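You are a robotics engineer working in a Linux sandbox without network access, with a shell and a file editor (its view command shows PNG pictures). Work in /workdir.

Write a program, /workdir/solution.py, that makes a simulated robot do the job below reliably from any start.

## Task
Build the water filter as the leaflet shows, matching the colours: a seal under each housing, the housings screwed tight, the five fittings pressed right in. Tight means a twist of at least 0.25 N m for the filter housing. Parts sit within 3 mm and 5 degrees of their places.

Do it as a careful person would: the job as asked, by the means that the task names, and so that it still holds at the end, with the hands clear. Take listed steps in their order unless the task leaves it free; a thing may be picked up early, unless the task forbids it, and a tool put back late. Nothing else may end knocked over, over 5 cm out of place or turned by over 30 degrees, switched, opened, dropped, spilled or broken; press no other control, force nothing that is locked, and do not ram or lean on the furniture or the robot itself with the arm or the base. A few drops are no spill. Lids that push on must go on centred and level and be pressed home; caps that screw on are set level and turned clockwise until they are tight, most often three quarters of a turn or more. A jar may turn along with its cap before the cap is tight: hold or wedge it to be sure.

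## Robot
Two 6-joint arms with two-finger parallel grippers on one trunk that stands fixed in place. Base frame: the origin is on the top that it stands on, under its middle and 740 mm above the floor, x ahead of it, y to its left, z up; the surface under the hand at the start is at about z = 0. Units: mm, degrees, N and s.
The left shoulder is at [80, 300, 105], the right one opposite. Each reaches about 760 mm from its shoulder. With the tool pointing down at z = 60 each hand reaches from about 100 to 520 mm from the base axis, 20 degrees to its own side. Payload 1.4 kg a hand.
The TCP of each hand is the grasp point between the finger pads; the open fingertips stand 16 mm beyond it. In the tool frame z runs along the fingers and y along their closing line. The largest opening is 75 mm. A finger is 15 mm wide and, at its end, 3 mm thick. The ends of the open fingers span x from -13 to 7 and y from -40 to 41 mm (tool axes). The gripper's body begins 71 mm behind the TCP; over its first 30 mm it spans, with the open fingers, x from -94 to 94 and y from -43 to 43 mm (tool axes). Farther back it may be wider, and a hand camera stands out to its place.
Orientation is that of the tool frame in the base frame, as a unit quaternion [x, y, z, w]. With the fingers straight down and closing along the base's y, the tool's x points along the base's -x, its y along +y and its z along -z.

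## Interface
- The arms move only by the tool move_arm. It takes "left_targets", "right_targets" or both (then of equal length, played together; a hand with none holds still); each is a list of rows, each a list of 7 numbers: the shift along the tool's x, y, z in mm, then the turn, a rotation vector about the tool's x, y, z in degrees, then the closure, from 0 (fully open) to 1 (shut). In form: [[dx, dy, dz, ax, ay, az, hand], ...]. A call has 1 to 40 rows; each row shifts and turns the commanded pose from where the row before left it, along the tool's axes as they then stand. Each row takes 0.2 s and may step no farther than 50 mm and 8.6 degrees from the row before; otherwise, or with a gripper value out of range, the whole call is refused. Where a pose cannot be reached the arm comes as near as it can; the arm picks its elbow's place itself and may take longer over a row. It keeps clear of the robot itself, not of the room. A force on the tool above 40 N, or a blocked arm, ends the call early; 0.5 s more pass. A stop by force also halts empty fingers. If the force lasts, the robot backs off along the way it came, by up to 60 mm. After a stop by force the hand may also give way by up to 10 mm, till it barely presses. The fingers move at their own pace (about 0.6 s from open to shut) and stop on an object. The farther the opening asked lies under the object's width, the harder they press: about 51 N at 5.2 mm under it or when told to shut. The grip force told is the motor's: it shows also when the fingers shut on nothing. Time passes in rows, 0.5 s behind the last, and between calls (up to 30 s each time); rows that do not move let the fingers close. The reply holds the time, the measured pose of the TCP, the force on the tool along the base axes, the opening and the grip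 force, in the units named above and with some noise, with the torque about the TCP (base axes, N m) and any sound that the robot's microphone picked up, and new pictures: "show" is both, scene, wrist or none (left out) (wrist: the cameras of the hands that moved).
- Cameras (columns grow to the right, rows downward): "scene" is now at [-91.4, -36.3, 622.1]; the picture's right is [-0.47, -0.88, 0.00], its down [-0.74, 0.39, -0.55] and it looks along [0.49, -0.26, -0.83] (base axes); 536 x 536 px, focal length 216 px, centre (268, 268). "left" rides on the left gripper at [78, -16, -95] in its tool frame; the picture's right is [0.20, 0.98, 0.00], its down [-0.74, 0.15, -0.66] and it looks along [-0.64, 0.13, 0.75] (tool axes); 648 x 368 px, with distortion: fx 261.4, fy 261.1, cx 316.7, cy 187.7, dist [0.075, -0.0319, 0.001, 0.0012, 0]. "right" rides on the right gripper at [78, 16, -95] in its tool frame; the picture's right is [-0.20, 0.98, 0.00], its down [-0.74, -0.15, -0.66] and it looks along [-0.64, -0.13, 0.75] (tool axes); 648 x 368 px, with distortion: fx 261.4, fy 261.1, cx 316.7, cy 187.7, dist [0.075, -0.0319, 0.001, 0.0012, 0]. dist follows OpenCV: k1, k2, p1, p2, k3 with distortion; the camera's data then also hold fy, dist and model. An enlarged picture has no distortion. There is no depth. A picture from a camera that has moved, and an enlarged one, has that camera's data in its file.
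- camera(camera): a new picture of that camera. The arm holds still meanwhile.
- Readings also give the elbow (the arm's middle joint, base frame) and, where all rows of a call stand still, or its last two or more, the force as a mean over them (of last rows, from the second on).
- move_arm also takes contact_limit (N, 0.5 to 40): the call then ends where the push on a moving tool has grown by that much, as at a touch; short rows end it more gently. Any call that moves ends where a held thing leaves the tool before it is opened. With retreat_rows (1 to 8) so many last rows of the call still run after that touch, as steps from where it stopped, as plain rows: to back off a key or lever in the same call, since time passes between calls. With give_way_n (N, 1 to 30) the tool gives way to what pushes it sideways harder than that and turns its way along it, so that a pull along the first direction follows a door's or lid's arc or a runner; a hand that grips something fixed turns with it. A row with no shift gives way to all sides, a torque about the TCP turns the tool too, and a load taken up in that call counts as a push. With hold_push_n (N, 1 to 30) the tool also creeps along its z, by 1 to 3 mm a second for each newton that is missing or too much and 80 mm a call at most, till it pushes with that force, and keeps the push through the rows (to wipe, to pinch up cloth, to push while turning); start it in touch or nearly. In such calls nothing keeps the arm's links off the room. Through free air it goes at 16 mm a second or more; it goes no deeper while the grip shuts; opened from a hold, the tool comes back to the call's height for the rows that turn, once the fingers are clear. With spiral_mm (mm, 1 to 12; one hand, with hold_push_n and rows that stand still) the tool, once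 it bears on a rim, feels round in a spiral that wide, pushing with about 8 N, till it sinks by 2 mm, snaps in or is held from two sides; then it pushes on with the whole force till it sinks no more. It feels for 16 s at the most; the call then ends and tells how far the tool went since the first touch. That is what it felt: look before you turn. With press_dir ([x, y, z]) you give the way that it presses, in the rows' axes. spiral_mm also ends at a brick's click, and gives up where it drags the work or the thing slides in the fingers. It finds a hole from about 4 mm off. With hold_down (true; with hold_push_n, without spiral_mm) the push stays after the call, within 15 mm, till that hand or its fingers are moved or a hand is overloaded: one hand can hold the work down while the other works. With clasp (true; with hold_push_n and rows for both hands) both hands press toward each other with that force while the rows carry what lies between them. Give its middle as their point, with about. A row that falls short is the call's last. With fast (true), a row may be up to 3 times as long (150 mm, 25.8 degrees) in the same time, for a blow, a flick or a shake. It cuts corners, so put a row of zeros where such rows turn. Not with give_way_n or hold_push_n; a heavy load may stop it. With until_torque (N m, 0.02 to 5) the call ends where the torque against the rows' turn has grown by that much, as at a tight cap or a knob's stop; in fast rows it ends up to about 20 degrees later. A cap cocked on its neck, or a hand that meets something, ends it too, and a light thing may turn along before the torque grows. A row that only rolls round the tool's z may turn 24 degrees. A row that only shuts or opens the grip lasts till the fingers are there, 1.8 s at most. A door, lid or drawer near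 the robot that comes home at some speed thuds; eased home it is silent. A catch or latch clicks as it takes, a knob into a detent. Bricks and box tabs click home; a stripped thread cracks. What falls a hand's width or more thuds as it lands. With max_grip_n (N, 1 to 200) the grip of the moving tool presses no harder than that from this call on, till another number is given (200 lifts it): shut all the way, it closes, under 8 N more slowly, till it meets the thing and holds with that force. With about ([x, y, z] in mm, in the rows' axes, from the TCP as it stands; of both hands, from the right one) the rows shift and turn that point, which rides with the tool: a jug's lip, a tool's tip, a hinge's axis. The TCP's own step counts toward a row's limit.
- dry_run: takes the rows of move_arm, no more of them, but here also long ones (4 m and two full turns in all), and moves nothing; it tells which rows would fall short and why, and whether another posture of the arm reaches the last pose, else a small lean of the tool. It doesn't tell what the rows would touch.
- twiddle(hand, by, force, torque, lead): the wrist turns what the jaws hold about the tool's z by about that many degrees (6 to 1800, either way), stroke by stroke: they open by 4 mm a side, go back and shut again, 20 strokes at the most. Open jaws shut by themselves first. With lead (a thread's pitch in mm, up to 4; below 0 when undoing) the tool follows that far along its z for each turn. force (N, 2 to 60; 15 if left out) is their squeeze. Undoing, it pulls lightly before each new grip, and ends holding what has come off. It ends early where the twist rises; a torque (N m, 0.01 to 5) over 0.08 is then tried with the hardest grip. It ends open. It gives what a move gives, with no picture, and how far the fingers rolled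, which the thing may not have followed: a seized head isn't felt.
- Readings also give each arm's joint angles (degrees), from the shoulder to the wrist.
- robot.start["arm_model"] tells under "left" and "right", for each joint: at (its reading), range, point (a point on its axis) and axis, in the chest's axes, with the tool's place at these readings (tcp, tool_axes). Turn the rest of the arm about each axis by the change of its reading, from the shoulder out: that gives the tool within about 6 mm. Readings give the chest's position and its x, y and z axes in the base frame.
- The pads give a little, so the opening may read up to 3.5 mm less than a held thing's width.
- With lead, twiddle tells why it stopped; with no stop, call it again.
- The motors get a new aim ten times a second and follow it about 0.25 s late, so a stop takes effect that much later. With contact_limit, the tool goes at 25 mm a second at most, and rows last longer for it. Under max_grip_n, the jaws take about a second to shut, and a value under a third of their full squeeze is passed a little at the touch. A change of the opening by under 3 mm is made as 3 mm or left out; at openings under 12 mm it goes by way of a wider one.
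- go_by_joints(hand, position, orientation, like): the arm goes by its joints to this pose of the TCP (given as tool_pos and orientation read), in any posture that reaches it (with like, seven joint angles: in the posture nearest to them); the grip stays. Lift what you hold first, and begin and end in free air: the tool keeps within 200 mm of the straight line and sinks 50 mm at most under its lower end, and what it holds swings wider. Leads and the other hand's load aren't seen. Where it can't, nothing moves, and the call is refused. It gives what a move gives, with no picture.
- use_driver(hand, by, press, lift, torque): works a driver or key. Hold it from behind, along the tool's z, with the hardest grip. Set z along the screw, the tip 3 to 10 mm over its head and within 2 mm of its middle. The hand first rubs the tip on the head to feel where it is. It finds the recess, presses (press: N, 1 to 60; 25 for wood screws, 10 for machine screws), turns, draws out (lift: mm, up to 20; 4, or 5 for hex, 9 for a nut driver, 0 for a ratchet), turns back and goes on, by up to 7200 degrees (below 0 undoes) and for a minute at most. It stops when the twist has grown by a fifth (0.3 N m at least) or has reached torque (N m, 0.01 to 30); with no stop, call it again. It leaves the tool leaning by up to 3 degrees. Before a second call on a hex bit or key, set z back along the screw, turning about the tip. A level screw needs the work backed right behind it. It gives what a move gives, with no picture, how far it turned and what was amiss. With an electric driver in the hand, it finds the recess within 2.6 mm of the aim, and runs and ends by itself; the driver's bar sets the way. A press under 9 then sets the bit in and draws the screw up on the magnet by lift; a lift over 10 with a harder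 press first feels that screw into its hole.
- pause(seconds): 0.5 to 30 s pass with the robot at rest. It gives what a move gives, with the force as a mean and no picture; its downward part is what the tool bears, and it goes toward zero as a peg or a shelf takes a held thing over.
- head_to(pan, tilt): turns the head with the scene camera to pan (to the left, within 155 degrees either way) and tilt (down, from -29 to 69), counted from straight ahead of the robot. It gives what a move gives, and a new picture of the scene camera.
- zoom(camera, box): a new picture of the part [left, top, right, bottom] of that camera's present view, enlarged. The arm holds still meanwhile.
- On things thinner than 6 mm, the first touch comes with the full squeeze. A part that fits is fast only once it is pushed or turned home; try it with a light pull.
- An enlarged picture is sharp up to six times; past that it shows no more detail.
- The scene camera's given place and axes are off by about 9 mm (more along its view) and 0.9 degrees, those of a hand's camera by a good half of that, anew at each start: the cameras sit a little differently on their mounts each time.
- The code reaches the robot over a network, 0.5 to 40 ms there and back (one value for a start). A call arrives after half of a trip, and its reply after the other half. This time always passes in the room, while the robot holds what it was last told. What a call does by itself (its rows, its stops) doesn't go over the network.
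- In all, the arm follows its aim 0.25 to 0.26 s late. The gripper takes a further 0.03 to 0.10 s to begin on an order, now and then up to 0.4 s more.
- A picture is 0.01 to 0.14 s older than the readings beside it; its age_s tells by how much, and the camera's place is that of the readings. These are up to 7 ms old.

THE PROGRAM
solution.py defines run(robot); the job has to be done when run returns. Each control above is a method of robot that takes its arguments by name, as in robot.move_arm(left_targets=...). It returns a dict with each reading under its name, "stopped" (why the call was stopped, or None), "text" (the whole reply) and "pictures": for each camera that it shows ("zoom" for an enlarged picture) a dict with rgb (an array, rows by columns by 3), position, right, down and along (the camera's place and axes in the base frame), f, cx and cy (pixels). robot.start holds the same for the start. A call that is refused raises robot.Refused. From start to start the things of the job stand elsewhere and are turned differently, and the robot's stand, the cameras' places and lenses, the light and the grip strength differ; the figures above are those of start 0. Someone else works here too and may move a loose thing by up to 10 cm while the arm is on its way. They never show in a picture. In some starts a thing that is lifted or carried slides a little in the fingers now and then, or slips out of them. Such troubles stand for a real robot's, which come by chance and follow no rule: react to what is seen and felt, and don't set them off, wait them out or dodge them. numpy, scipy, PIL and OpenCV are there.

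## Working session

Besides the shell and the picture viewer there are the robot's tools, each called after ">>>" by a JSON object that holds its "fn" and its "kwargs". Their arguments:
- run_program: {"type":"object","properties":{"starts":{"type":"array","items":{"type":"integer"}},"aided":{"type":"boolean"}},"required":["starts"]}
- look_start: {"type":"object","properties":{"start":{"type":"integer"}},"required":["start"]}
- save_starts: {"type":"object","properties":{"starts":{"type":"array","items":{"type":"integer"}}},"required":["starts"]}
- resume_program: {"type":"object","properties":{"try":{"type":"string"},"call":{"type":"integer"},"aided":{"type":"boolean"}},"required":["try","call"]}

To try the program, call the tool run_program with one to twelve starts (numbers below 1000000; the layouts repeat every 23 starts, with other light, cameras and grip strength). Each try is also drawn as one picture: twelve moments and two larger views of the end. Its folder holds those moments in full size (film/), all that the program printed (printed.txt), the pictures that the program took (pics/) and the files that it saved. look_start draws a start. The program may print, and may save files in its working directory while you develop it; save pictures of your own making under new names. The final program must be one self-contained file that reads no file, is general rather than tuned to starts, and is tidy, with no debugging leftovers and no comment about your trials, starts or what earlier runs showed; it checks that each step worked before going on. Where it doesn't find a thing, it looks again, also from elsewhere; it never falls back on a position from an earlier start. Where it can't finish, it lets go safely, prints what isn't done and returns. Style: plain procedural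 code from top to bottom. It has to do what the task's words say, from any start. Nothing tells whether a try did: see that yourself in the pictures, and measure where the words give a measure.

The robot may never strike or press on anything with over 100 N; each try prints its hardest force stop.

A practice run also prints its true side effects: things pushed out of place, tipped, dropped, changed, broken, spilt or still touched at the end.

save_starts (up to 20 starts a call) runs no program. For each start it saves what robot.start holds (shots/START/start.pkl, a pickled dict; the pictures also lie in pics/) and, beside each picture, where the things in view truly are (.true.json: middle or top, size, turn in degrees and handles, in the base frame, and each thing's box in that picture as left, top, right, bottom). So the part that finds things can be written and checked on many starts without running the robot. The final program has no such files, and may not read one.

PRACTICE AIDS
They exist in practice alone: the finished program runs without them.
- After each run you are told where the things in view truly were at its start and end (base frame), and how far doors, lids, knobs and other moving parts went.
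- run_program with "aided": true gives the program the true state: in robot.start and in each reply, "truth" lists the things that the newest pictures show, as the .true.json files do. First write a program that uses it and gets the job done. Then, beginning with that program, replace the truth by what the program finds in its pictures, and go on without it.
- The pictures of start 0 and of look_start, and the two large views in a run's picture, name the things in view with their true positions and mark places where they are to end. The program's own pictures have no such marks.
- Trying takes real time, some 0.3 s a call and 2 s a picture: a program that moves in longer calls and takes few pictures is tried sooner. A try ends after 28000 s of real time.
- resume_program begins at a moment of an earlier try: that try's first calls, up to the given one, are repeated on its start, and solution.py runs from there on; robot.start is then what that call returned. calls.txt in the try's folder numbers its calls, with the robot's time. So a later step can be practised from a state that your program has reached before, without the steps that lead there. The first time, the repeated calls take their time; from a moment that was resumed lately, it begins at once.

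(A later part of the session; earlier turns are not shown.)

```bash
cd /workdir && cat src/h_*.py src/i_*.py
```

```text
# ---------------------------------------------------------------- finding out where the hands truly are

def sight_base(p, unsure):
    """The base's pose in a hand picture, in the camera's frame, with its score and information."""
    m, view = WHOLE_BASE, inv(p['pose'])
    spread = np.array([3, 3, 3, .6, .6, .6]) * unsure
    T, score, info = track(m, view @ now.base, p, [8, 5, 3, 2, 1.2], belief(now.base, m['centre'], spread))
    if score < .5:
        guesses = [S for _, S in detect('base', p, apply(now.base, m['anchor']), 130, loose=8)[:1]]
        for S in guesses + [now.base @ turn(2, a) @ shift(13, 0, 0) @ turn(2, -a) for a in np.arange(7) * 2 * np.pi / 7]:
            again = track(m, view @ S, p, [9, 5, 3, 2, 1.2], belief(S, m['centre'], spread * [9, 9, 1, 1, 1, 9]))
            if again[1] > score + .05:
                T, score, info = again
    now.notes.append(('fit', len(now.log), 'base', T, score))  #dbg
    return T, score, info


def fit_arms(sightings, first):
    """Fits the models of both arms and the base's place to all sightings of the base."""
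    spread = np.r_[MODEL_SPREAD, MODEL_SPREAD, 12, 12, .5, .001, .001, 1.2 * DEG]

    def misses(x):
        v, out = x * spread, [x]
        for k, hand in enumerate(SIDE):
            if sightings[hand]:
                read, way, seen, weight = (np.array(column) for column in zip(*sightings[hand]))
                model = MODEL + v[..., None, 24 * k:24 * k + 24]
                camera = forward(hand, read + misreading(hand, read, way, model)) @ now.arms[hand].told_eye @ twist(model[..., 18:])
                miss = untwist(inv(camera @ seen) @ first @ twist(v[..., None, 48:]))
                out.append((weight @ miss[..., None]).reshape(x.shape[:-1] + (-1,)))
        return np.concatenate(out, -1)

    fit = least_squares(misses, np.zeros(54), lambda x: (misses(x + 1e-4 * np.eye(54)) - misses(x)).T / 1e-4,
                        loss='soft_l1', f_scale=2, max_nfev=25)
    v = fit.x * spread
    now.base = levelled(first @ twist(v[48:]))
    for k, (hand, arm) in enumerate(now.arms.items()):
        arm.model = MODEL + v[24 * k:24 * k + 24]
        arm.eye = arm.told_eye @ twist(arm.model[18:])
        arm.q = arm.read + misreading(hand, arm.read, arm.went, arm.model)
        arm.tool = forward(hand, arm.q)
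    now.notes.append(('arms', fit.cost, v, fit.fun[54:]))  #dbg


def calibrate():
    """Looks at the base from many postures of each arm; what the scene camera placed follows the base's correction."""
    sightings, first = {hand: [] for hand in SIDE}, now.base
    for hand, arm in now.arms.items():
        choice = np.zeros((0, 6))
        for far, gap in ((270, 60), (380, 60), (270, 45), (380, 45), (520, 60), (270, 30)):
            if len(choice) < 40:
                choice = np.r_[choice, viewpoints(hand, apply(now.base, (0, 0, 40)), far - 110, far, 50 * DEG, gap)]
        visited = [np.median(choice, 0) if len(choice) else PARK]
        while len(visited) <= min(12, len(choice)) and len(sightings[hand]) < 8:
            apart = np.min([size((choice - q) * [3, 1.5, 1.5, 1, 1, .7]) for q in visited], 0)
            visited.append(choice[apart.argmin() if len(visited) == 1 else (apart - .25 * size(choice - arm.q)).argmax()])
            if attempt(travel, hand, visited[-1]):
                T, score, info = sight_base(look(hand), 6 if len(sightings[hand]) < 3 else 2)
                if score > .5:
                    doubt = 2 * np.linalg.inv(info + 1e-6 * np.eye(6)) + np.diag([.5] * 3 + [.1 * DEG] * 3) ** 2
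                    sightings[hand].append((arm.read, arm.went, T, np.linalg.cholesky(np.linalg.inv(doubt)).T))
                    fit_arms(sightings, first)
        arm.usable = len(sightings[hand]) >= 4
        print('calibrated', hand, len(now.log), len(sightings[hand]), len(visited) - 1, [n[1] for n in now.notes if n[0] == 'arms'][-1:])  #dbg
    correction = now.base @ inv(first)
    now.scene['pose'] = correction @ now.scene['pose']
    for thing in now.things:
        thing.pose = correction @ thing.pose
    map_room(now.scene)


# ---------------------------------------------------------------- choosing how to hold a thing

SPINS = turn(2, np.arange(24) * 15 * DEG)
LIFT = 25
RELAY_COST = 4
TIGHTEST = np.array([-4, -2, -9, 3])  # the least gaps, and room at the joints, that are considered at all


def own_gap(kind, tools, balls):
    centres = balls[:, :3] @ np.swapaxes(tools[..., :3, :3], -1, -2) + tools[..., None, :3, 3]
    return np.min([(distance(solid, centres) - balls[:, 3]).min(-1) for solid in SHAPES[kind]['solids']], 0)


def ways_off(kind, G, width, opening, cost):
    """A grip with each way in which the hand can come off the thing: straight back, or sideways if that is shorter."""
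    found, steps = [], np.arange(20, 105, 5)[:, None]
    for way in ((0, 0, -1), (-.94, 0, -.34), (.94, 0, -.34)):
        clear = own_gap(kind, G @ shift(*(steps * way).T), hand_balls('right', width / 2)) > 3
        far = steps[clear.argmax() if clear.any() else -1] + 8
        if not found or far < size(found[0].back) - 10 and own_gap(kind, G @ shift(*far * way / 2), hand_balls('right', opening)) > 3:
            found.append(SimpleNamespace(tool=G, width=width, opening=opening, cost=cost + .5 * bool(found), back=far * way, odd=False))
        if size(found[0].back) < 55:
            break
    return found


def all_grasps(kind, grips):
    """The grips in which the open hand is clear of the thing and only the fingertips touch it when they close."""
    def fits(G, width, opening):
        backs = hand_balls('right', width)
        return own_gap(kind, G, hand_balls('right', min(opening + 3, 75))) > 3.5 and own_gap(kind, G, backs[backs[:, 2] < -15]) > -1

    return np.array([grasp for G, width, opening, cost in grips if kind == 'seal' or fits(G, width, opening)
                     for grasp in ways_off(kind, G, width, opening, cost)])


GRASPS = {kind: all_grasps(kind, m['grips']) for kind, m in SHAPES.items() if m['grips']}


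def hands():
    return [hand for hand, arm in now.arms.items() if arm.usable]


def lowest(tools, balls):
    return (tools[..., 2, :3] @ balls[:, :3].T + tools[..., 2, 3:] - balls[:, 3]).min(-1)


def rate(hand, tools, backs, balls, rise, solids, slack=0):
    """What it costs to have the tool at these poses, to rise from there and to back off; inf where it cannot.

    With slack, poses that fail by less than that many mm or degrees get a cost too.
    """
    cost, ok = np.full(len(tools), np.inf), np.nonzero(lowest(tools, balls) > .5)[0]
    if len(ok):
        ok = ok[inverse(hand, tools[ok])[1] > (3 - slack) * DEG]
    if not len(ok):
        return cost
    tools, backs = tools[ok], backs[ok]
    poses = [tools] + [tools @ shift(*backs.T * part) for part in (1, .5) if backs.any()]
    q, room = inverse(hand, np.stack(poses + [raised(tools, rise / part) for part in (1, 2) if rise > 50 * (part - 1)]))
    gap = np.c_[np.full((len(ok), 3), 99.), room.min(0) / DEG]
    for postures in q:
        left = (gap > TIGHTEST - slack).all(1)
        if left.any():
            gap[left, :3] = np.minimum(gap[left, :3], clearance(hand, postures[left], balls, solids))
    view = np.arcsin(tools[:, 2, :3] @ unit(now.arms[hand].eye[:3, 3])) / DEG
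    tips, rest, _, room = gap.T
    short = np.c_[(9 - tips) / 4, (1 - tips) * 1.5, (18 - rest) / 5, 4 - rest, (14 - room) / 8, 4 - room, (36 - view) / 20]
    cost[ok] = np.where((gap > TIGHTEST - slack).all(1), (np.maximum(short, 0) ** 2).sum(1), np.inf)
    for T in (T for who, T in now.failures if who == hand):
        askew = 3 - (tools[:, :3, :3] * T[:3, :3]).sum((1, 2))
        cost[ok] += 3 * np.exp(-(size(tools[:, :3, 3] - T[:3, 3]) / 150) ** 2 - askew / (20 * DEG) ** 2)
    return cost


def rate_holds(hand, thing, poses, grasps, rise, spare=99):
    """The cost of holding a thing at each of the poses by each of the grasps (the last axis)."""
    cost, solids = np.full(poses.shape[:-2] + (len(grasps),), np.inf), obstacles(hand, [thing])
    openings = np.array([min(grasp.width + spare, grasp.opening) for grasp in grasps])
    for opening in np.unique(openings):
        some, balls = np.nonzero(openings == opening)[0], hand_balls(hand, opening)
        tools = poses[..., None, :, :] @ np.array([grasps[k].tool for k in some])
        backs = np.resize([grasps[k].back for k in some], tools.shape[:-2] + (3,))
        balls = balls[balls[:, 2] < -8] if thing.kind == 'seal' else balls
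        cost[..., some] = rate(hand, tools.reshape(-1, 4, 4), backs.reshape(-1, 3), balls, rise, solids).reshape(tools.shape[:-2])
    return cost


def spun(kind, poses):
    """The poses, each turned about the thing's axis in all the ways that make no difference."""
    return poses[..., None, :, :] @ (SPINS if SHAPES[kind]['round'] else SPINS[:1])


def afloat(kind, poses):
    """The poses, raised where a thing appears to be sunk in the table; the hand that saw it there has that much more room."""
    return raised(poses, np.maximum(-(poses[..., 2, :3] @ SHAPES[kind]['fine'].T).min(-1) - poses[..., 2, 3], 0))


def rate_picks(hand, thing, poses, grasps):
    return rate_holds(hand, thing, spun(thing.kind, afloat(thing.kind, poses)), grasps, LIFT) + [grasp.cost for grasp in grasps]


def rate_pushes(hand, poses, grasps, force=36):
    """The cost of pushing on a thing at each of the poses by each of the grasps; over 20 where the arm would refuse."""
    q = inverse(hand, poses[..., None, :, :] @ np.array([grasp.tool for grasp in grasps]))[0]
    beyond = force * spring(hand, q, poses[..., None, :3, 3])
    refused = (leeway(hand, q + beyond) < 8) | (inverse(hand, forward(hand, q + beyond))[1] < 0)
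    ahead = size((forward(hand, q + beyond) - forward(hand, q))[..., :3, 3])
    return (size(beyond[..., 3:]) / (14 * DEG)) ** 2 + (ahead / 120) ** 2 + 20 * refused


def rate_view(kind, camera):
    """What it costs that a camera at this pose from a held thing misses the seat under it, or cannot tell how it tilts."""
    _, down, along = apply(inv(camera), (0, 0, -10))
    head_on = {'housing': 55 - size(camera[:2, 3]), 'spout': 36 - abs(camera[0, 3])}.get(kind, 0)
    return min(max(-down / max(along, 1) - .4, 0) / .1, 5) ** 2 + (max(head_on, 0) / 12) ** 2


def rate_seats(hand, thing, seat, grasps):
    """The cost of each spin (rows) and grasp at the seat; a thing that is not round has to be turned right afterwards."""
    m, poses = SHAPES[thing.kind], raised(now.base @ seat.pose, seat.short) @ SPINS
    cost = rate_holds(hand, thing, poses, grasps, seat.rise - seat.short, 9)
    if thing.kind in SOCKETS:
        cost += np.minimum(rate_pushes(hand, poses, grasps) / 2, 5) + rate_pushes(hand, poses, grasps, seat.push)
    cost += [rate_view(thing.kind, grasp.tool @ now.arms[hand].eye) for grasp in grasps]
    if not m['round']:
        top = m['dots'][m['dots'][:, 2] > 24]
        gap = gaps(np.swapaxes(poses[:, :3, :3] @ top.T, 1, 2) + poses[:, None, :3, 3], np.ones(len(top)), obstacles(hand, [thing]))
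        angle = abs(untwist(SPINS)[:, 5])
        cost += np.where(gap.min(1) > 6, 2.5 * (angle > 0) + angle, np.inf)[:, None]
    return cost


def cheapest(cost, count):
    order = np.argsort(cost)[:count]
    return order[np.isfinite(cost[order])]


def straddled(m, local, margin):
    """The leftmost and rightmost of a thing's points that lie between the fingers, taken as larger by a margin."""
    points = m['fine'] @ np.swapaxes(local[:, :3, :3], 1, 2) + local[:, None, :3, 3]
    x, y, z = np.moveaxis(points, -1, 0)
    inside = (x < 7 + margin) & (x > np.interp(z, FINGER_Z, FINGER_BACK) - margin) & (z < 16 + margin)
    weights = [np.exp(np.where(inside, side * y, -99) / .7) for side in (-1, 1)]
    return [(weight[..., None] * points).sum(1) / weight.sum(1)[:, None] for weight in weights]


def odd_grasps(hand, thing):
    """Grasps at any angle, on any part of a fitting, that get it out of a narrow place; found by trying and improving."""
    m, solids, back = SHAPES[thing.kind], obstacles(hand, [thing]), np.array([0, 0, -40])
    pose, reach = afloat(thing.kind, thing.pose), np.array([16, 16, 6, np.pi, 40 * DEG, 65 * DEG, 5, 4])
    tries = RNG.uniform(-1, 1, (6000, 8)) * reach
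    for spread in (.16, .12, .08, .06, .04, .03, .02, 0):
        yaw, roll, pitch, spare, aside = tries[:, 3:].T
        tools = (shift(*(apply(pose, m['anchor']) + tries[:, :3]).T) @ turn(2, yaw) @ turn(0, roll)
                 @ turn(1, np.pi + pitch) @ shift(0, 0, -11))
        left, right = (end[:, 1] for end in straddled(m, inv(tools) @ pose, 2))
        tools, openings = tools @ shift(0, (left + right) / 2 + aside, 0), np.clip((right - left + 14 + spare) // 3 * 3, 15, 75)
        cost = np.zeros(len(tries))
        for opening in np.unique(openings):
            some, balls = openings == opening, hand_balls(hand, opening)
            tools[some] = raised(tools[some], np.maximum(1 - lowest(tools[some], balls), 0))
            cost[some] = rate(hand, tools[some], np.resize(back, (some.sum(), 3)), balls, LIFT, solids, 400 * max(spread - .03, 0))
        (left, right), (one, other) = (straddled(m, inv(tools) @ pose, margin) for margin in (2, -3))
        width, own = other[:, 1] - one[:, 1], 4
        for fault in (np.maximum(6 - openings / 2 - left[:, 1], 0) / 2, np.maximum(6 - openings / 2 + right[:, 1], 0) / 2,
                      (right[:, 1] - left[:, 1] - width) / 1.5, size((other - one)[:, ::2]) / np.maximum(width, .1) / .2,
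                      (one + other)[:, 1] / 6, np.maximum(8 - width, 0)):
            own = own + fault ** 2
        best = cheapest(cost + own, 24)
        if not len(best):
            return []
        tries = np.r_[tries[best], tries[best].repeat(25, 0) + RNG.normal(0, spread, (25 * len(best), 8)) * [20, 20, 12, 2, 1, 1.5, 10, 8]]
    return [SimpleNamespace(tool=inv(pose) @ tools[k], width=width[k], opening=openings[k], cost=own[k], back=back, odd=True)
            for k in best[:4]]


def free_places(thing, rest, count):
    """Poses in which a thing can rest like this on the table, with room all round."""
    m, poses = SHAPES[thing.kind], turn(2, RNG.uniform(0, 2 * np.pi, 12 * count)) @ rest
    poses[:, :2, 3] += RNG.uniform((110, -560), (560, 240), (12 * count, 2)) - poses[:, :2, :3] @ m['centre']
    dots = np.swapaxes(poses[:, :3, :3] @ m['dots'].T, 1, 2) + poses[:, None, :3, 3]
    return poses[gaps(dots, np.full(len(m['dots']), 6.), obstacles('right', [thing])).min(1) > ROOMY - 1][:count]


def plan_relay(thing, seat, options, enough, rests):
    """Of options (hand, grasps, their costs): the best way to lay a thing down where it can be taken to its seat."""
    grasps, best = GRASPS[thing.kind], None
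    seats = {hand: rate_seats(hand, thing, seat, grasps).min(0) for hand in hands()}
    for batch in range(12):
        rest = rests[batch % len(rests)]
        above = [lowest(spun(thing.kind, rest) @ grasp.tool, hand_balls('right', grasp.opening)).max() > .5 for grasp in grasps]
        places = free_places(thing, rest, 70)
        there = [rate_holds(hand, thing, spun(thing.kind, raised(places, 2)), held, LIFT, 9) + cost for hand, held, cost in options]
        ok = cheapest(np.min([cost.min((1, 2)) for cost in there], 0), 40)
        onward = np.full(len(ok), 40.) + abs(places[ok, 1, 3] - now.base[1, 3]) / 50
        for hand, at_seat in seats.items():
            some = cheapest(np.where(above, at_seat + [grasp.cost for grasp in grasps] + 2 * RNG.random(len(grasps)), np.inf), 16)
            if len(some) and len(ok):
                cost = rate_picks(hand, thing, places[ok], grasps[some]) + at_seat[some]
                onward = np.minimum(onward, cost.min((1, 2)))
        for (hand, held, _), cost in zip(options, there):
            total = cost[ok] + onward[:, None, None] + RELAY_COST + 3 * (thing.kind in SOCKETS and rest[2, 2] > .9)
            if total.min(initial=np.inf) < (best.cost if best else np.inf):
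                k, spin, g = np.unravel_index(total.argmin(), total.shape)
                best = SimpleNamespace(cost=total.min(), thing=thing, hand=hand, grasp=held[g], place=spun(thing.kind, places[ok[k]])[spin])
        if best and batch and best.cost < enough + min(cost.min() for cost in seats.values()) + batch / 2:
            break
    return best


def plan_fetch(things, seat):
    """The best thing, hand and grasp for a seat, going there at once or by way of a place on the table."""
    grasps, plans, options = GRASPS[things[0].kind], [], {}
    seats = {hand: rate_seats(hand, things[0], seat, grasps).min(0) for hand in hands()}
    for k, thing in enumerate(things):
        picks = {hand: rate_picks(hand, thing, thing.pose, grasps).min(0) + thing.trouble[hand] for hand in hands()}
        cramped = thing.kind in SOCKETS and thing.kind != 'spout' and min(cost.min() for cost in picks.values()) > 9
        for hand, cost in picks.items():
            plans += [SimpleNamespace(cost=(cost + seats[hand])[g], thing=thing, hand=hand, grasp=grasps[g], place=None)
                      for g in cheapest(cost + seats[hand], 1)]
            some = np.r_[grasps[cheapest(cost + RNG.random(len(cost)), 14)], odd_grasps(hand, thing) if cramped else []]
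            if len(some):
                options.setdefault(k, []).append((hand, some, rate_picks(hand, thing, thing.pose, some).min(0) + thing.trouble[hand]))
    for k, choice in options.items():
        least = min(cost.min() for _, _, cost in choice) + RELAY_COST + 2
        if all(plan.cost > least + min(cost.min() for cost in seats.values()) for plan in plans):
            plans += filter(None, [plan_relay(things[k], seat, choice, least, SHAPES[things[k].kind]['rests'][:2])])
    return min(plans, key=lambda plan: plan.cost, default=None)
```

```bash
cd /workdir && cat src/j_*.py src/k_*.py
```

```text
# ---------------------------------------------------------------- finding things again

def sight_held(hand, p):
    """Finds the held thing in its hand's picture, where it may have slid, and tells whether it is still there."""
    arm = now.arms[hand]
    kind, view, down = arm.held.kind, inv(arm.eye), -arm.tool[2, :3] * [1, 0, 1]
    m, small = SHAPES[kind], kind in SOCKETS and kind != 'spout'
    spread = (3, 3, 2, 8, 8, 8) if kind == 'seal' else (2, 1, 2, 1.5, 1.5, 2) if kind in SOCKETS else (3, 1, 3, 2, 6, 2)

    def fit(guess, handicap):
        prior = belief(guess, inv(guess)[:3, 3], spread, m['round'] or kind == 'spout')
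        T, score, _ = track(m, view @ guess, p, [6, 4, 2.5, 1.5, 1][small:], prior)
        return score - handicap, T

    fits = [fit(arm.in_hand, 0)]
    if fits[0][0] < (.36 if small else .55):
        fits += [fit(shift(*slide * down) @ turn(1, tilt * DEG) @ arm.in_hand @ turn(2, swing * DEG), .2 if small else .08)
                 for slide in (-7, 0, 7, 14, 21) for tilt in (-12, 0, 12) for swing in ((-15, 0, 15) if kind == 'spout' else (0,))]
    score, T = max(fits, key=lambda found: found[0])
    print('  held', len(now.log), f'{score:.2f}', untwist(arm.eye @ T @ inv(arm.in_hand))[:3], f'{angle_between((arm.eye @ T)[:3, 2], arm.in_hand[:3, 2]) / DEG:.1f}', arm.opening)  #dbg
    now.notes.append(('fit', len(now.log), kind, T, score))  #dbg
    if arm.opening > 3 and score > .28:
        arm.in_hand = arm.eye @ T
    return arm.opening > (3 if score > .28 else max(3, .7 * arm.width))


def move_base(T):
    for thing in now.things:
        if thing.seat:
            thing.pose = T @ inv(now.base) @ thing.pose
    now.base = T


def forget(thing, spot):
    now.things = [it for it in now.things if it is not thing]
    now.hints.append((thing.kind, spot, 110))
    now.stale = True


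def review(p, but=None):
    """Notices tall loose things that are no longer where they were."""
    for thing in things_of('housing', *NECKS):
        if thing is not but and not thing.seat and thing.pose is not None:
            shown, share = agreement(p, thing.kind, thing.pose)
            print('  review', len(now.log), thing.kind, middle(thing), f'{shown:.2f} {share:.2f}') if shown > .6 and share < .45 else 0  #dbg
            if shown > .6 and share < .2:
                forget(thing, middle(thing))


def observe(hand, but=None):
    """A hand picture with all that is known entered in it, but for one thing; 'base' is the base's pose as it shows it."""
    arm, p = now.arms[hand], look(hand)
    if arm.held:
        p['held'] = sight_held(hand, p)
        account_for(p, arm.held.kind, arm.tool @ arm.in_hand)
    for thing in now.things:
        if thing is not but and thing.pose is not None:
            account_for(p, thing.kind, thing.pose)
    T, score, info = sight_base(p, 1)
    p['base'], p['base seen'] = p['pose'] @ T if score > .35 else now.base, score > .35
    moved = untwist(inv(now.base) @ p['base'])
    doubt = np.diag(np.linalg.inv(info[np.ix_([0, 1, 5], [0, 1, 5])] + 1e-6 * np.eye(3))) ** .5 / [.5, .5, .25 * DEG]
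    trusty = score > .5 and doubt.max() < 1 and size(arm.force) < 7 and size(p['base'][:3, 3] - p['pose'][:3, 3]) < 330
    if trusty and (size(moved[:2]) > 4 or abs(moved[5]) > 1.5 * DEG):
        print('  BASE MOVED', len(now.log), f'{score:.2f}', moved * [1, 1, 1, 57, 57, 57])  #dbg
        move_base(levelled(p['base']))
    p['base shown'] = agreement(p, 'base', now.base)[0]
    account_for(p, 'base', p['base'])
    p['base score'] = score  #dbg
    review(p, but)
    return p


def resight(p, thing, enough):
    """Finds a loose thing again in a picture, where it was or near there; tells whether it did so with enough of a score."""
    def merit(score, T):
        return score + .3 * (agreement(p, kind, T)[1] - .5)

    kind = thing.kind
    score, T = settle(kind, thing.pose, p, [10, 6, 4, 2.5, 1.5, 1], (20, 20, 1.5, 2, 2, 90))
    score = merit(score, T) - .2 * (kind == 'spout')
    for fits in candidates(kind, p, middle(thing), 130):
        for other, S in fits:
            apart = size(apply(S, SHAPES[kind]['centre']) - middle(thing))
            if other > .25 and (apart < 40 or score < .4) and merit(other, S) - .05 > score and plausible(kind, S, thing):
                score, T = merit(other, S) - .05, S
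        if score > SURE + .1:
            break
    print('  seen', len(now.log), kind, f'{score:.2f} {agreement(p, kind, T)[1]:.2f}', apply(T, SHAPES[kind]['centre']), apply(T, SHAPES[kind]['centre']) - middle(thing), T[:3, 2])  #dbg
    now.notes.append(('fit', len(now.log), kind, inv(p['pose']) @ T, score))  #dbg
    if score > enough and kind == 'housing':
        along = T[:3, 2] @ thing.pose[:3, 2]
        thing.pose, thing.doubtful = T @ END_FOR_END if along < 0 else T, thing.doubtful or abs(along) < .8
        check_ends(p, thing)
    elif score > enough:
        thing.pose = T
    return score > enough


def stand_off(hand, thing):
    """Brings a hand's camera to where it sees a thing well, this hand's if it can; gives that hand."""
    near = 120 + SHAPES[thing.kind]['reach'] / 2
    for far, steep in ((near + 110, 55), (near + 200, 75)):
        for viewer in sorted(hands(), key=lambda other: other != hand):
            choice = viewpoints(viewer, middle(thing), near, far, steep * DEG, 25)
            if len(choice) and attempt(travel, viewer, choice[abs(size((choice - now.arms[viewer].q) * SWEEP) - 160).argmin()]):
                return viewer
    return hand


def relocate(hand, thing):
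    """Finds a loose thing again from here or else from nearby, or gives it up for lost; tells whether it was found."""
    if resight(observe(hand, thing), thing, CLEAR - .12 * (thing.kind == 'spout')):
        return True
    if resight(observe(stand_off(hand, thing), thing), thing, .42):
        return True
    forget(thing, middle(thing))
    return False


def look_into(thing):
    """Looks at one end of a housing, to tell its mouth from its bottom."""
    options = [(abs(unit((forward(hand, q) @ now.arms[hand].eye)[:3, 3] - middle(thing)) @ thing.pose[:3, 2]), hand, q)
               for hand in hands() for q in viewpoints(hand, middle(thing), 190, 300, 60 * DEG, 45)]
    for _, hand, q in sorted(options, key=lambda option: -option[0] - RNG.uniform(0, .1))[:3]:
        if thing.doubtful and attempt(travel, hand, q) and not relocate(hand, thing):
            break
    thing.doubtful = False


def overview(p):
    """Enters the robot and all that is known into a scene picture."""
    p['pose'] = now.scene['pose']
    mask_robot(p)
    account_for(p, 'base', now.base)
    for thing in now.things:
        account_for(p, thing.kind, thing.pose)
    return p


def rescan():
    """Parks the arms and goes over the table again with the scene camera."""
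    for hand in SIDE:
        park(hand)
    find_things(overview(mosaic()), now.base[:3, 3], 520)
    now.stale = False


def in_sight(camera, spots, tops):
    """How well a hand's camera at this pose shows each of the spots, given the heights of what stands on the table."""
    x, y, z = apply(inv(camera), spots).T
    shown = (abs(x) < z) & (y > -.6 * z) & (y < .25 * z)
    for height in (20, 28, 45, 70, 100, 135):
        point = spots + (camera[:3, 3] - spots) * (height - spots[:, 2:]) / (camera[2, 3] - spots[:, 2:])
        i, j = np.clip((point - CELLS[0, 0])[:, :2] / CELL + .5, 0, np.array(tops.shape) - 1).astype(int).T
        shown &= tops[i, j] < height
    return shown * np.clip((480 - size(spots - camera[:3, 3])) / 240, 0, 1)


def search(views):
    """Looks for the missing things with the hands' cameras, where they are likeliest to be."""
    tops, solids = np.zeros(CELLS.shape[:2]), obstacles('right')
    for height in (4, 20, 28, 45, 70, 100, 135):
        tops[np.min([distance(solid, CELLS + [0, 0, height]) for solid in solids], 0) < 0] = height
    x, y = CELLS[..., 0], CELLS[..., 1]
    spaced = (x % 20 == 0) & (y % 20 == 0) & (x > 20) & (y > now.wall) & (y < 300) & (now.fields[0][2] > 0) & (tops < 40)
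    spots = CELLS[spaced] + (tops[spaced, None] + 8) * UP
    usual, left = (.06 + now.unseen[spaced] + (now.fields[1][2][spaced] < 9)) * (tops[spaced] == 0) + .02, np.ones(len(spots))
    for _ in range(views):
        if not missing():
            break
        hope = left * (usual + sum(np.exp(-(size(spots - spot) / radius) ** 2) * 3000 / radius ** 1.7
                                   for kind, spot, radius in now.hints if kind in missing()))
        options = [(hand, q, in_sight(forward(hand, q) @ now.arms[hand].eye, spots, tops))
                   for spot in RNG.choice(spots, 5, p=hope / hope.sum()) for hand in hands()
                   for q in viewpoints(hand, spot, 170, 340, 55 * DEG, 45)[:25]]
        if options:
            hand, q, shown = max(options, key=lambda option: option[2] @ hope)
            left *= 1 - .85 * shown
            print('  search', len(now.log), hand, missing(), (shown * hope) @ spots / (shown @ hope), f'{shown @ hope:.0f} of {hope.sum():.0f}')  #dbg
            if attempt(travel, hand, q):
                find_things(observe(hand), forward(hand, q)[:3, 3], 420)
    now.hints = [hint for hint in now.hints if hint[0] in missing()]
    map_room(now.scene)


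# ---------------------------------------------------------------- picking things up and laying them down

GRIP_FORCE = {'seal': 14, 'yellow': 30, 'black': 30, 'orange': 30, 'housing': 40}


def reach(plan):
    """Brings the open hand in front of the thing and looks at it from there; gives the tool's pose for the grip, if that still suits."""
    hand, thing, grasp = plan.hand, plan.thing, plan.grasp
    cost = rate_picks(hand, thing, thing.pose, [grasp])[:, 0]
    tool = spun(thing.kind, thing.pose)[cost.argmin()] @ grasp.tool
    approach = inverse(hand, tool @ shift(*grasp.back))[0]
    travel(hand, approach, grasp.opening)
    if not relocate(hand, thing) or now.stale or thing.doubtful:
        return None
    tools = spun(thing.kind, thing.pose) @ grasp.tool
    change = untwist(inv(tool) @ tools)
    again = rate_picks(hand, thing, thing.pose, [grasp])[:, 0]
    again[(size(change[:, :3]) > 12) | (size(change[:, 3:]) > 20 * DEG)] = np.inf
    if again.min() > 1.3 * cost.min() + 4:
        return None
    if size(now.arms[hand].q - approach) > .1:
        travel(hand, inverse(hand, tools[again.argmin()] @ shift(*grasp.back))[0])
    return tools[again.argmin()]


def draw_out(hand):
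    """Draws the spout out of the rack, leaning it to the rack's middle so that it does not jam; tells whether the rack stayed."""
    arm, rack = now.arms[hand], things_of('rack')[0]
    start, (foot, axis) = arm.tool, (arm.tool @ arm.in_hand)[:3, [3, 2]].T
    for lean in (4.5, 8, 2, 11):
        tilt = np.cross(axis, UP + lean * DEG * unit((rack.pose[:3, 3] - foot) * [1, 1, 0]))
        tool = shift(*foot) @ twist([0, 0, 0, *tilt]) @ shift(*-foot) @ start
        drive(hand, line(hand, raised(tool, 3)), 4)
        drive(hand, line(hand, raised(tool, LIFT)), 6)
        p = observe(hand, rack)
        _, T = max((settle('rack', raised(rack.pose, height), p, [12, 8, 5, 3, 2, 1], (15, 15, play, play / 2, play / 2, 8))
                    for height, play in ((0, 1), (0, 10), (18, 10))), key=lambda fit: fit[0])
        print('  drawn', len(now.log), lean, f'{_:.2f}', apply(T, (*RACK_HOLES[0][:2], 0)))  #dbg
        if apply(T, (*RACK_HOLES[0][:2], 0))[2] < 10:
            return True
        drive(hand, line(hand, start), 6)
    return False


def pick(plan, tool):
    """Grips the thing, lifts it and checks that it came along."""
    hand, thing, grasp = plan.hand, plan.thing, plan.grasp
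    arm = now.arms[hand]
    thing.trouble[hand] += 2
    pinpoint(hand, tool @ shift(*grasp.back * .8), tool, (0, 0, 0), 1.5)
    drive(hand, line(hand, tool), 8, still=2)
    if short_of(hand, tool) > 2.8 and learn_sag(hand, inverse(hand, tool)[0], .6):
        drive(hand, line(hand, tool), 8, still=2)
    print('  at', len(now.log), (inv(tool) @ arm.tool)[:3, 3], arm.force)  #dbg
    if short_of(hand, tool) > 7:
        print(f'Something is in the way to the {thing.kind}')
    else:
        if thing.kind == 'seal':
            drive(hand, line(hand, raised(tool, -2.5)), 5, press=3.5, still=2)
        grip(hand, 0, GRIP_FORCE.get(thing.kind, 55))
    print('  grip', len(now.log), arm.opening, grasp.width, (inv(tool) @ arm.tool)[:3, 3], arm.force)  #dbg
    if arm.closure < 1 or arm.opening < 3 or abs(arm.opening - grasp.width) > 7 and not grasp.odd:
        grip(hand, grasp.opening)
        drive(hand, line(hand, tool @ shift(*grasp.back)), 12)
        require(False, f'the fingers missed the {thing.kind}')
    in_hand = twist(untwist(inv(arm.tool) @ tool) * [1, 0, 1, 0, 1, 0]) @ inv(grasp.tool)
    arm.held, arm.in_hand, arm.grasp, arm.width = thing, in_hand, grasp, arm.opening
    arm.doubts, source, thing.pose = 2 * grasp.odd - 2 * (thing.kind == 'spout'), thing.pose, None
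    if thing.kind != 'spout' or source[2, 2] < .9 or not things_of('rack'):
        drive(hand, line(hand, raised(tool, LIFT)), 10)
    elif not draw_out(hand):
        let_go(hand)
        require(False, 'the spout is stuck in the rack')
    p = observe(hand)
    if not p['held']:
        arm.held, thing.pose = None, source
        relocate(hand, thing)
        require(False, f'the {thing.kind} did not come along')
    thing.trouble[hand] -= 2


def check_hold(hand, p):
    """Notices a thing that has left the fingers."""
    arm = now.arms[hand]
    thing = arm.held
    if not p['held']:
        forget(thing, arm.tool[:3, 3] * [1, 1, 0])
        arm.held = None
        require(False, f'the {thing.kind} has slipped out')


def present_grasp(hand):
    arm = now.arms[hand]
    return SimpleNamespace(**dict(vars(arm.grasp), tool=inv(arm.in_hand), width=max(arm.opening, 4.7)))


def let_go(hand):
    """Opens the fingers as far as there is room, and backs off."""
    arm = now.arms[hand]
    thing, tool, solids = arm.held, arm.tool, obstacles(hand)
    thing.pose, arm.held = tool @ arm.in_hand, None
    openings = np.minimum(max(arm.opening, 5) + np.array([11, 16, 21]), 75)
    roomy = [opening for opening in openings if clearance(hand, arm.q[None], hand_balls(hand, opening), solids).min() > 5]
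    grip(hand, max(roomy, default=openings[0]))
    drive(hand, line(hand, tool @ shift(*arm.grasp.back)), 10)
    return thing


def lay_down(hand, seat):
    """Lays the held thing where it can be gripped anew for its seat; failing that, as it hangs from the fingers."""
    arm = now.arms[hand]
    m, options = SHAPES[arm.held.kind], [(hand, [present_grasp(hand)], np.zeros(1))]
    down = turn(1, np.pi)
    hanging = raised(down, 3 - lowest(down, carried(hand) + [0, 0, 0, 1])) @ arm.in_hand
    plan = (plan_relay(arm.held, seat, options, RELAY_COST + 2, m['rests'][:2])
            or plan_relay(arm.held, seat, options, 50, [hanging]))
    require(plan, f'there is no room to lay the {arm.held.kind} down')
    print('  LAY', len(now.log), f'{plan.cost:.1f}', plan.place[:3, 3], plan.place[:3, 2])  #dbg
    travel(hand, inverse(hand, raised(plan.place, LIFT) @ inv(arm.in_hand))[0])
    check_hold(hand, observe(hand))
    tool = plan.place @ inv(arm.in_hand)
    drive(hand, line(hand, raised(tool, -1.5 - np.clip(lowest(tool, carried(hand)), -8, 8))), 7, still=2)
    thing = let_go(hand)
    thing.pose = plan.place
    relocate(hand, thing)


def fetch(kind, seat):
    """Picks up a loose thing of this kind, the one that is easiest to bring to the seat; gives the plan for it."""
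    for _ in range(6):
        review(overview(picture(order('camera', camera='scene')['pictures']['scene'])))
        if now.stale:
            rescan()
            search(3)
        if all(thing.seat for thing in things_of(kind)):
            search(12)
        for thing in things_of(kind):
            if thing.doubtful:
                look_into(thing)
        loose = [thing for thing in things_of(kind) if not thing.seat]
        require(loose, f'no {kind} is to be found')
        plan = plan_fetch(loose, seat)
        require(plan, f'the {kind} cannot be reached')
        print('PLAN', len(now.log), kind, f'{plan.cost:.1f}', plan.hand, middle(plan.thing), 'relay' * (plan.place is not None), 'odd' * plan.grasp.odd, inv(plan.grasp.tool)[:3, 2], inv(plan.grasp.tool)[:3, 3], plan.grasp.back)  #dbg
        tool = reach(plan)
        if tool is not None:
            pick(plan, tool)
            return plan
    require(False, f'the {kind} does not keep still')
```

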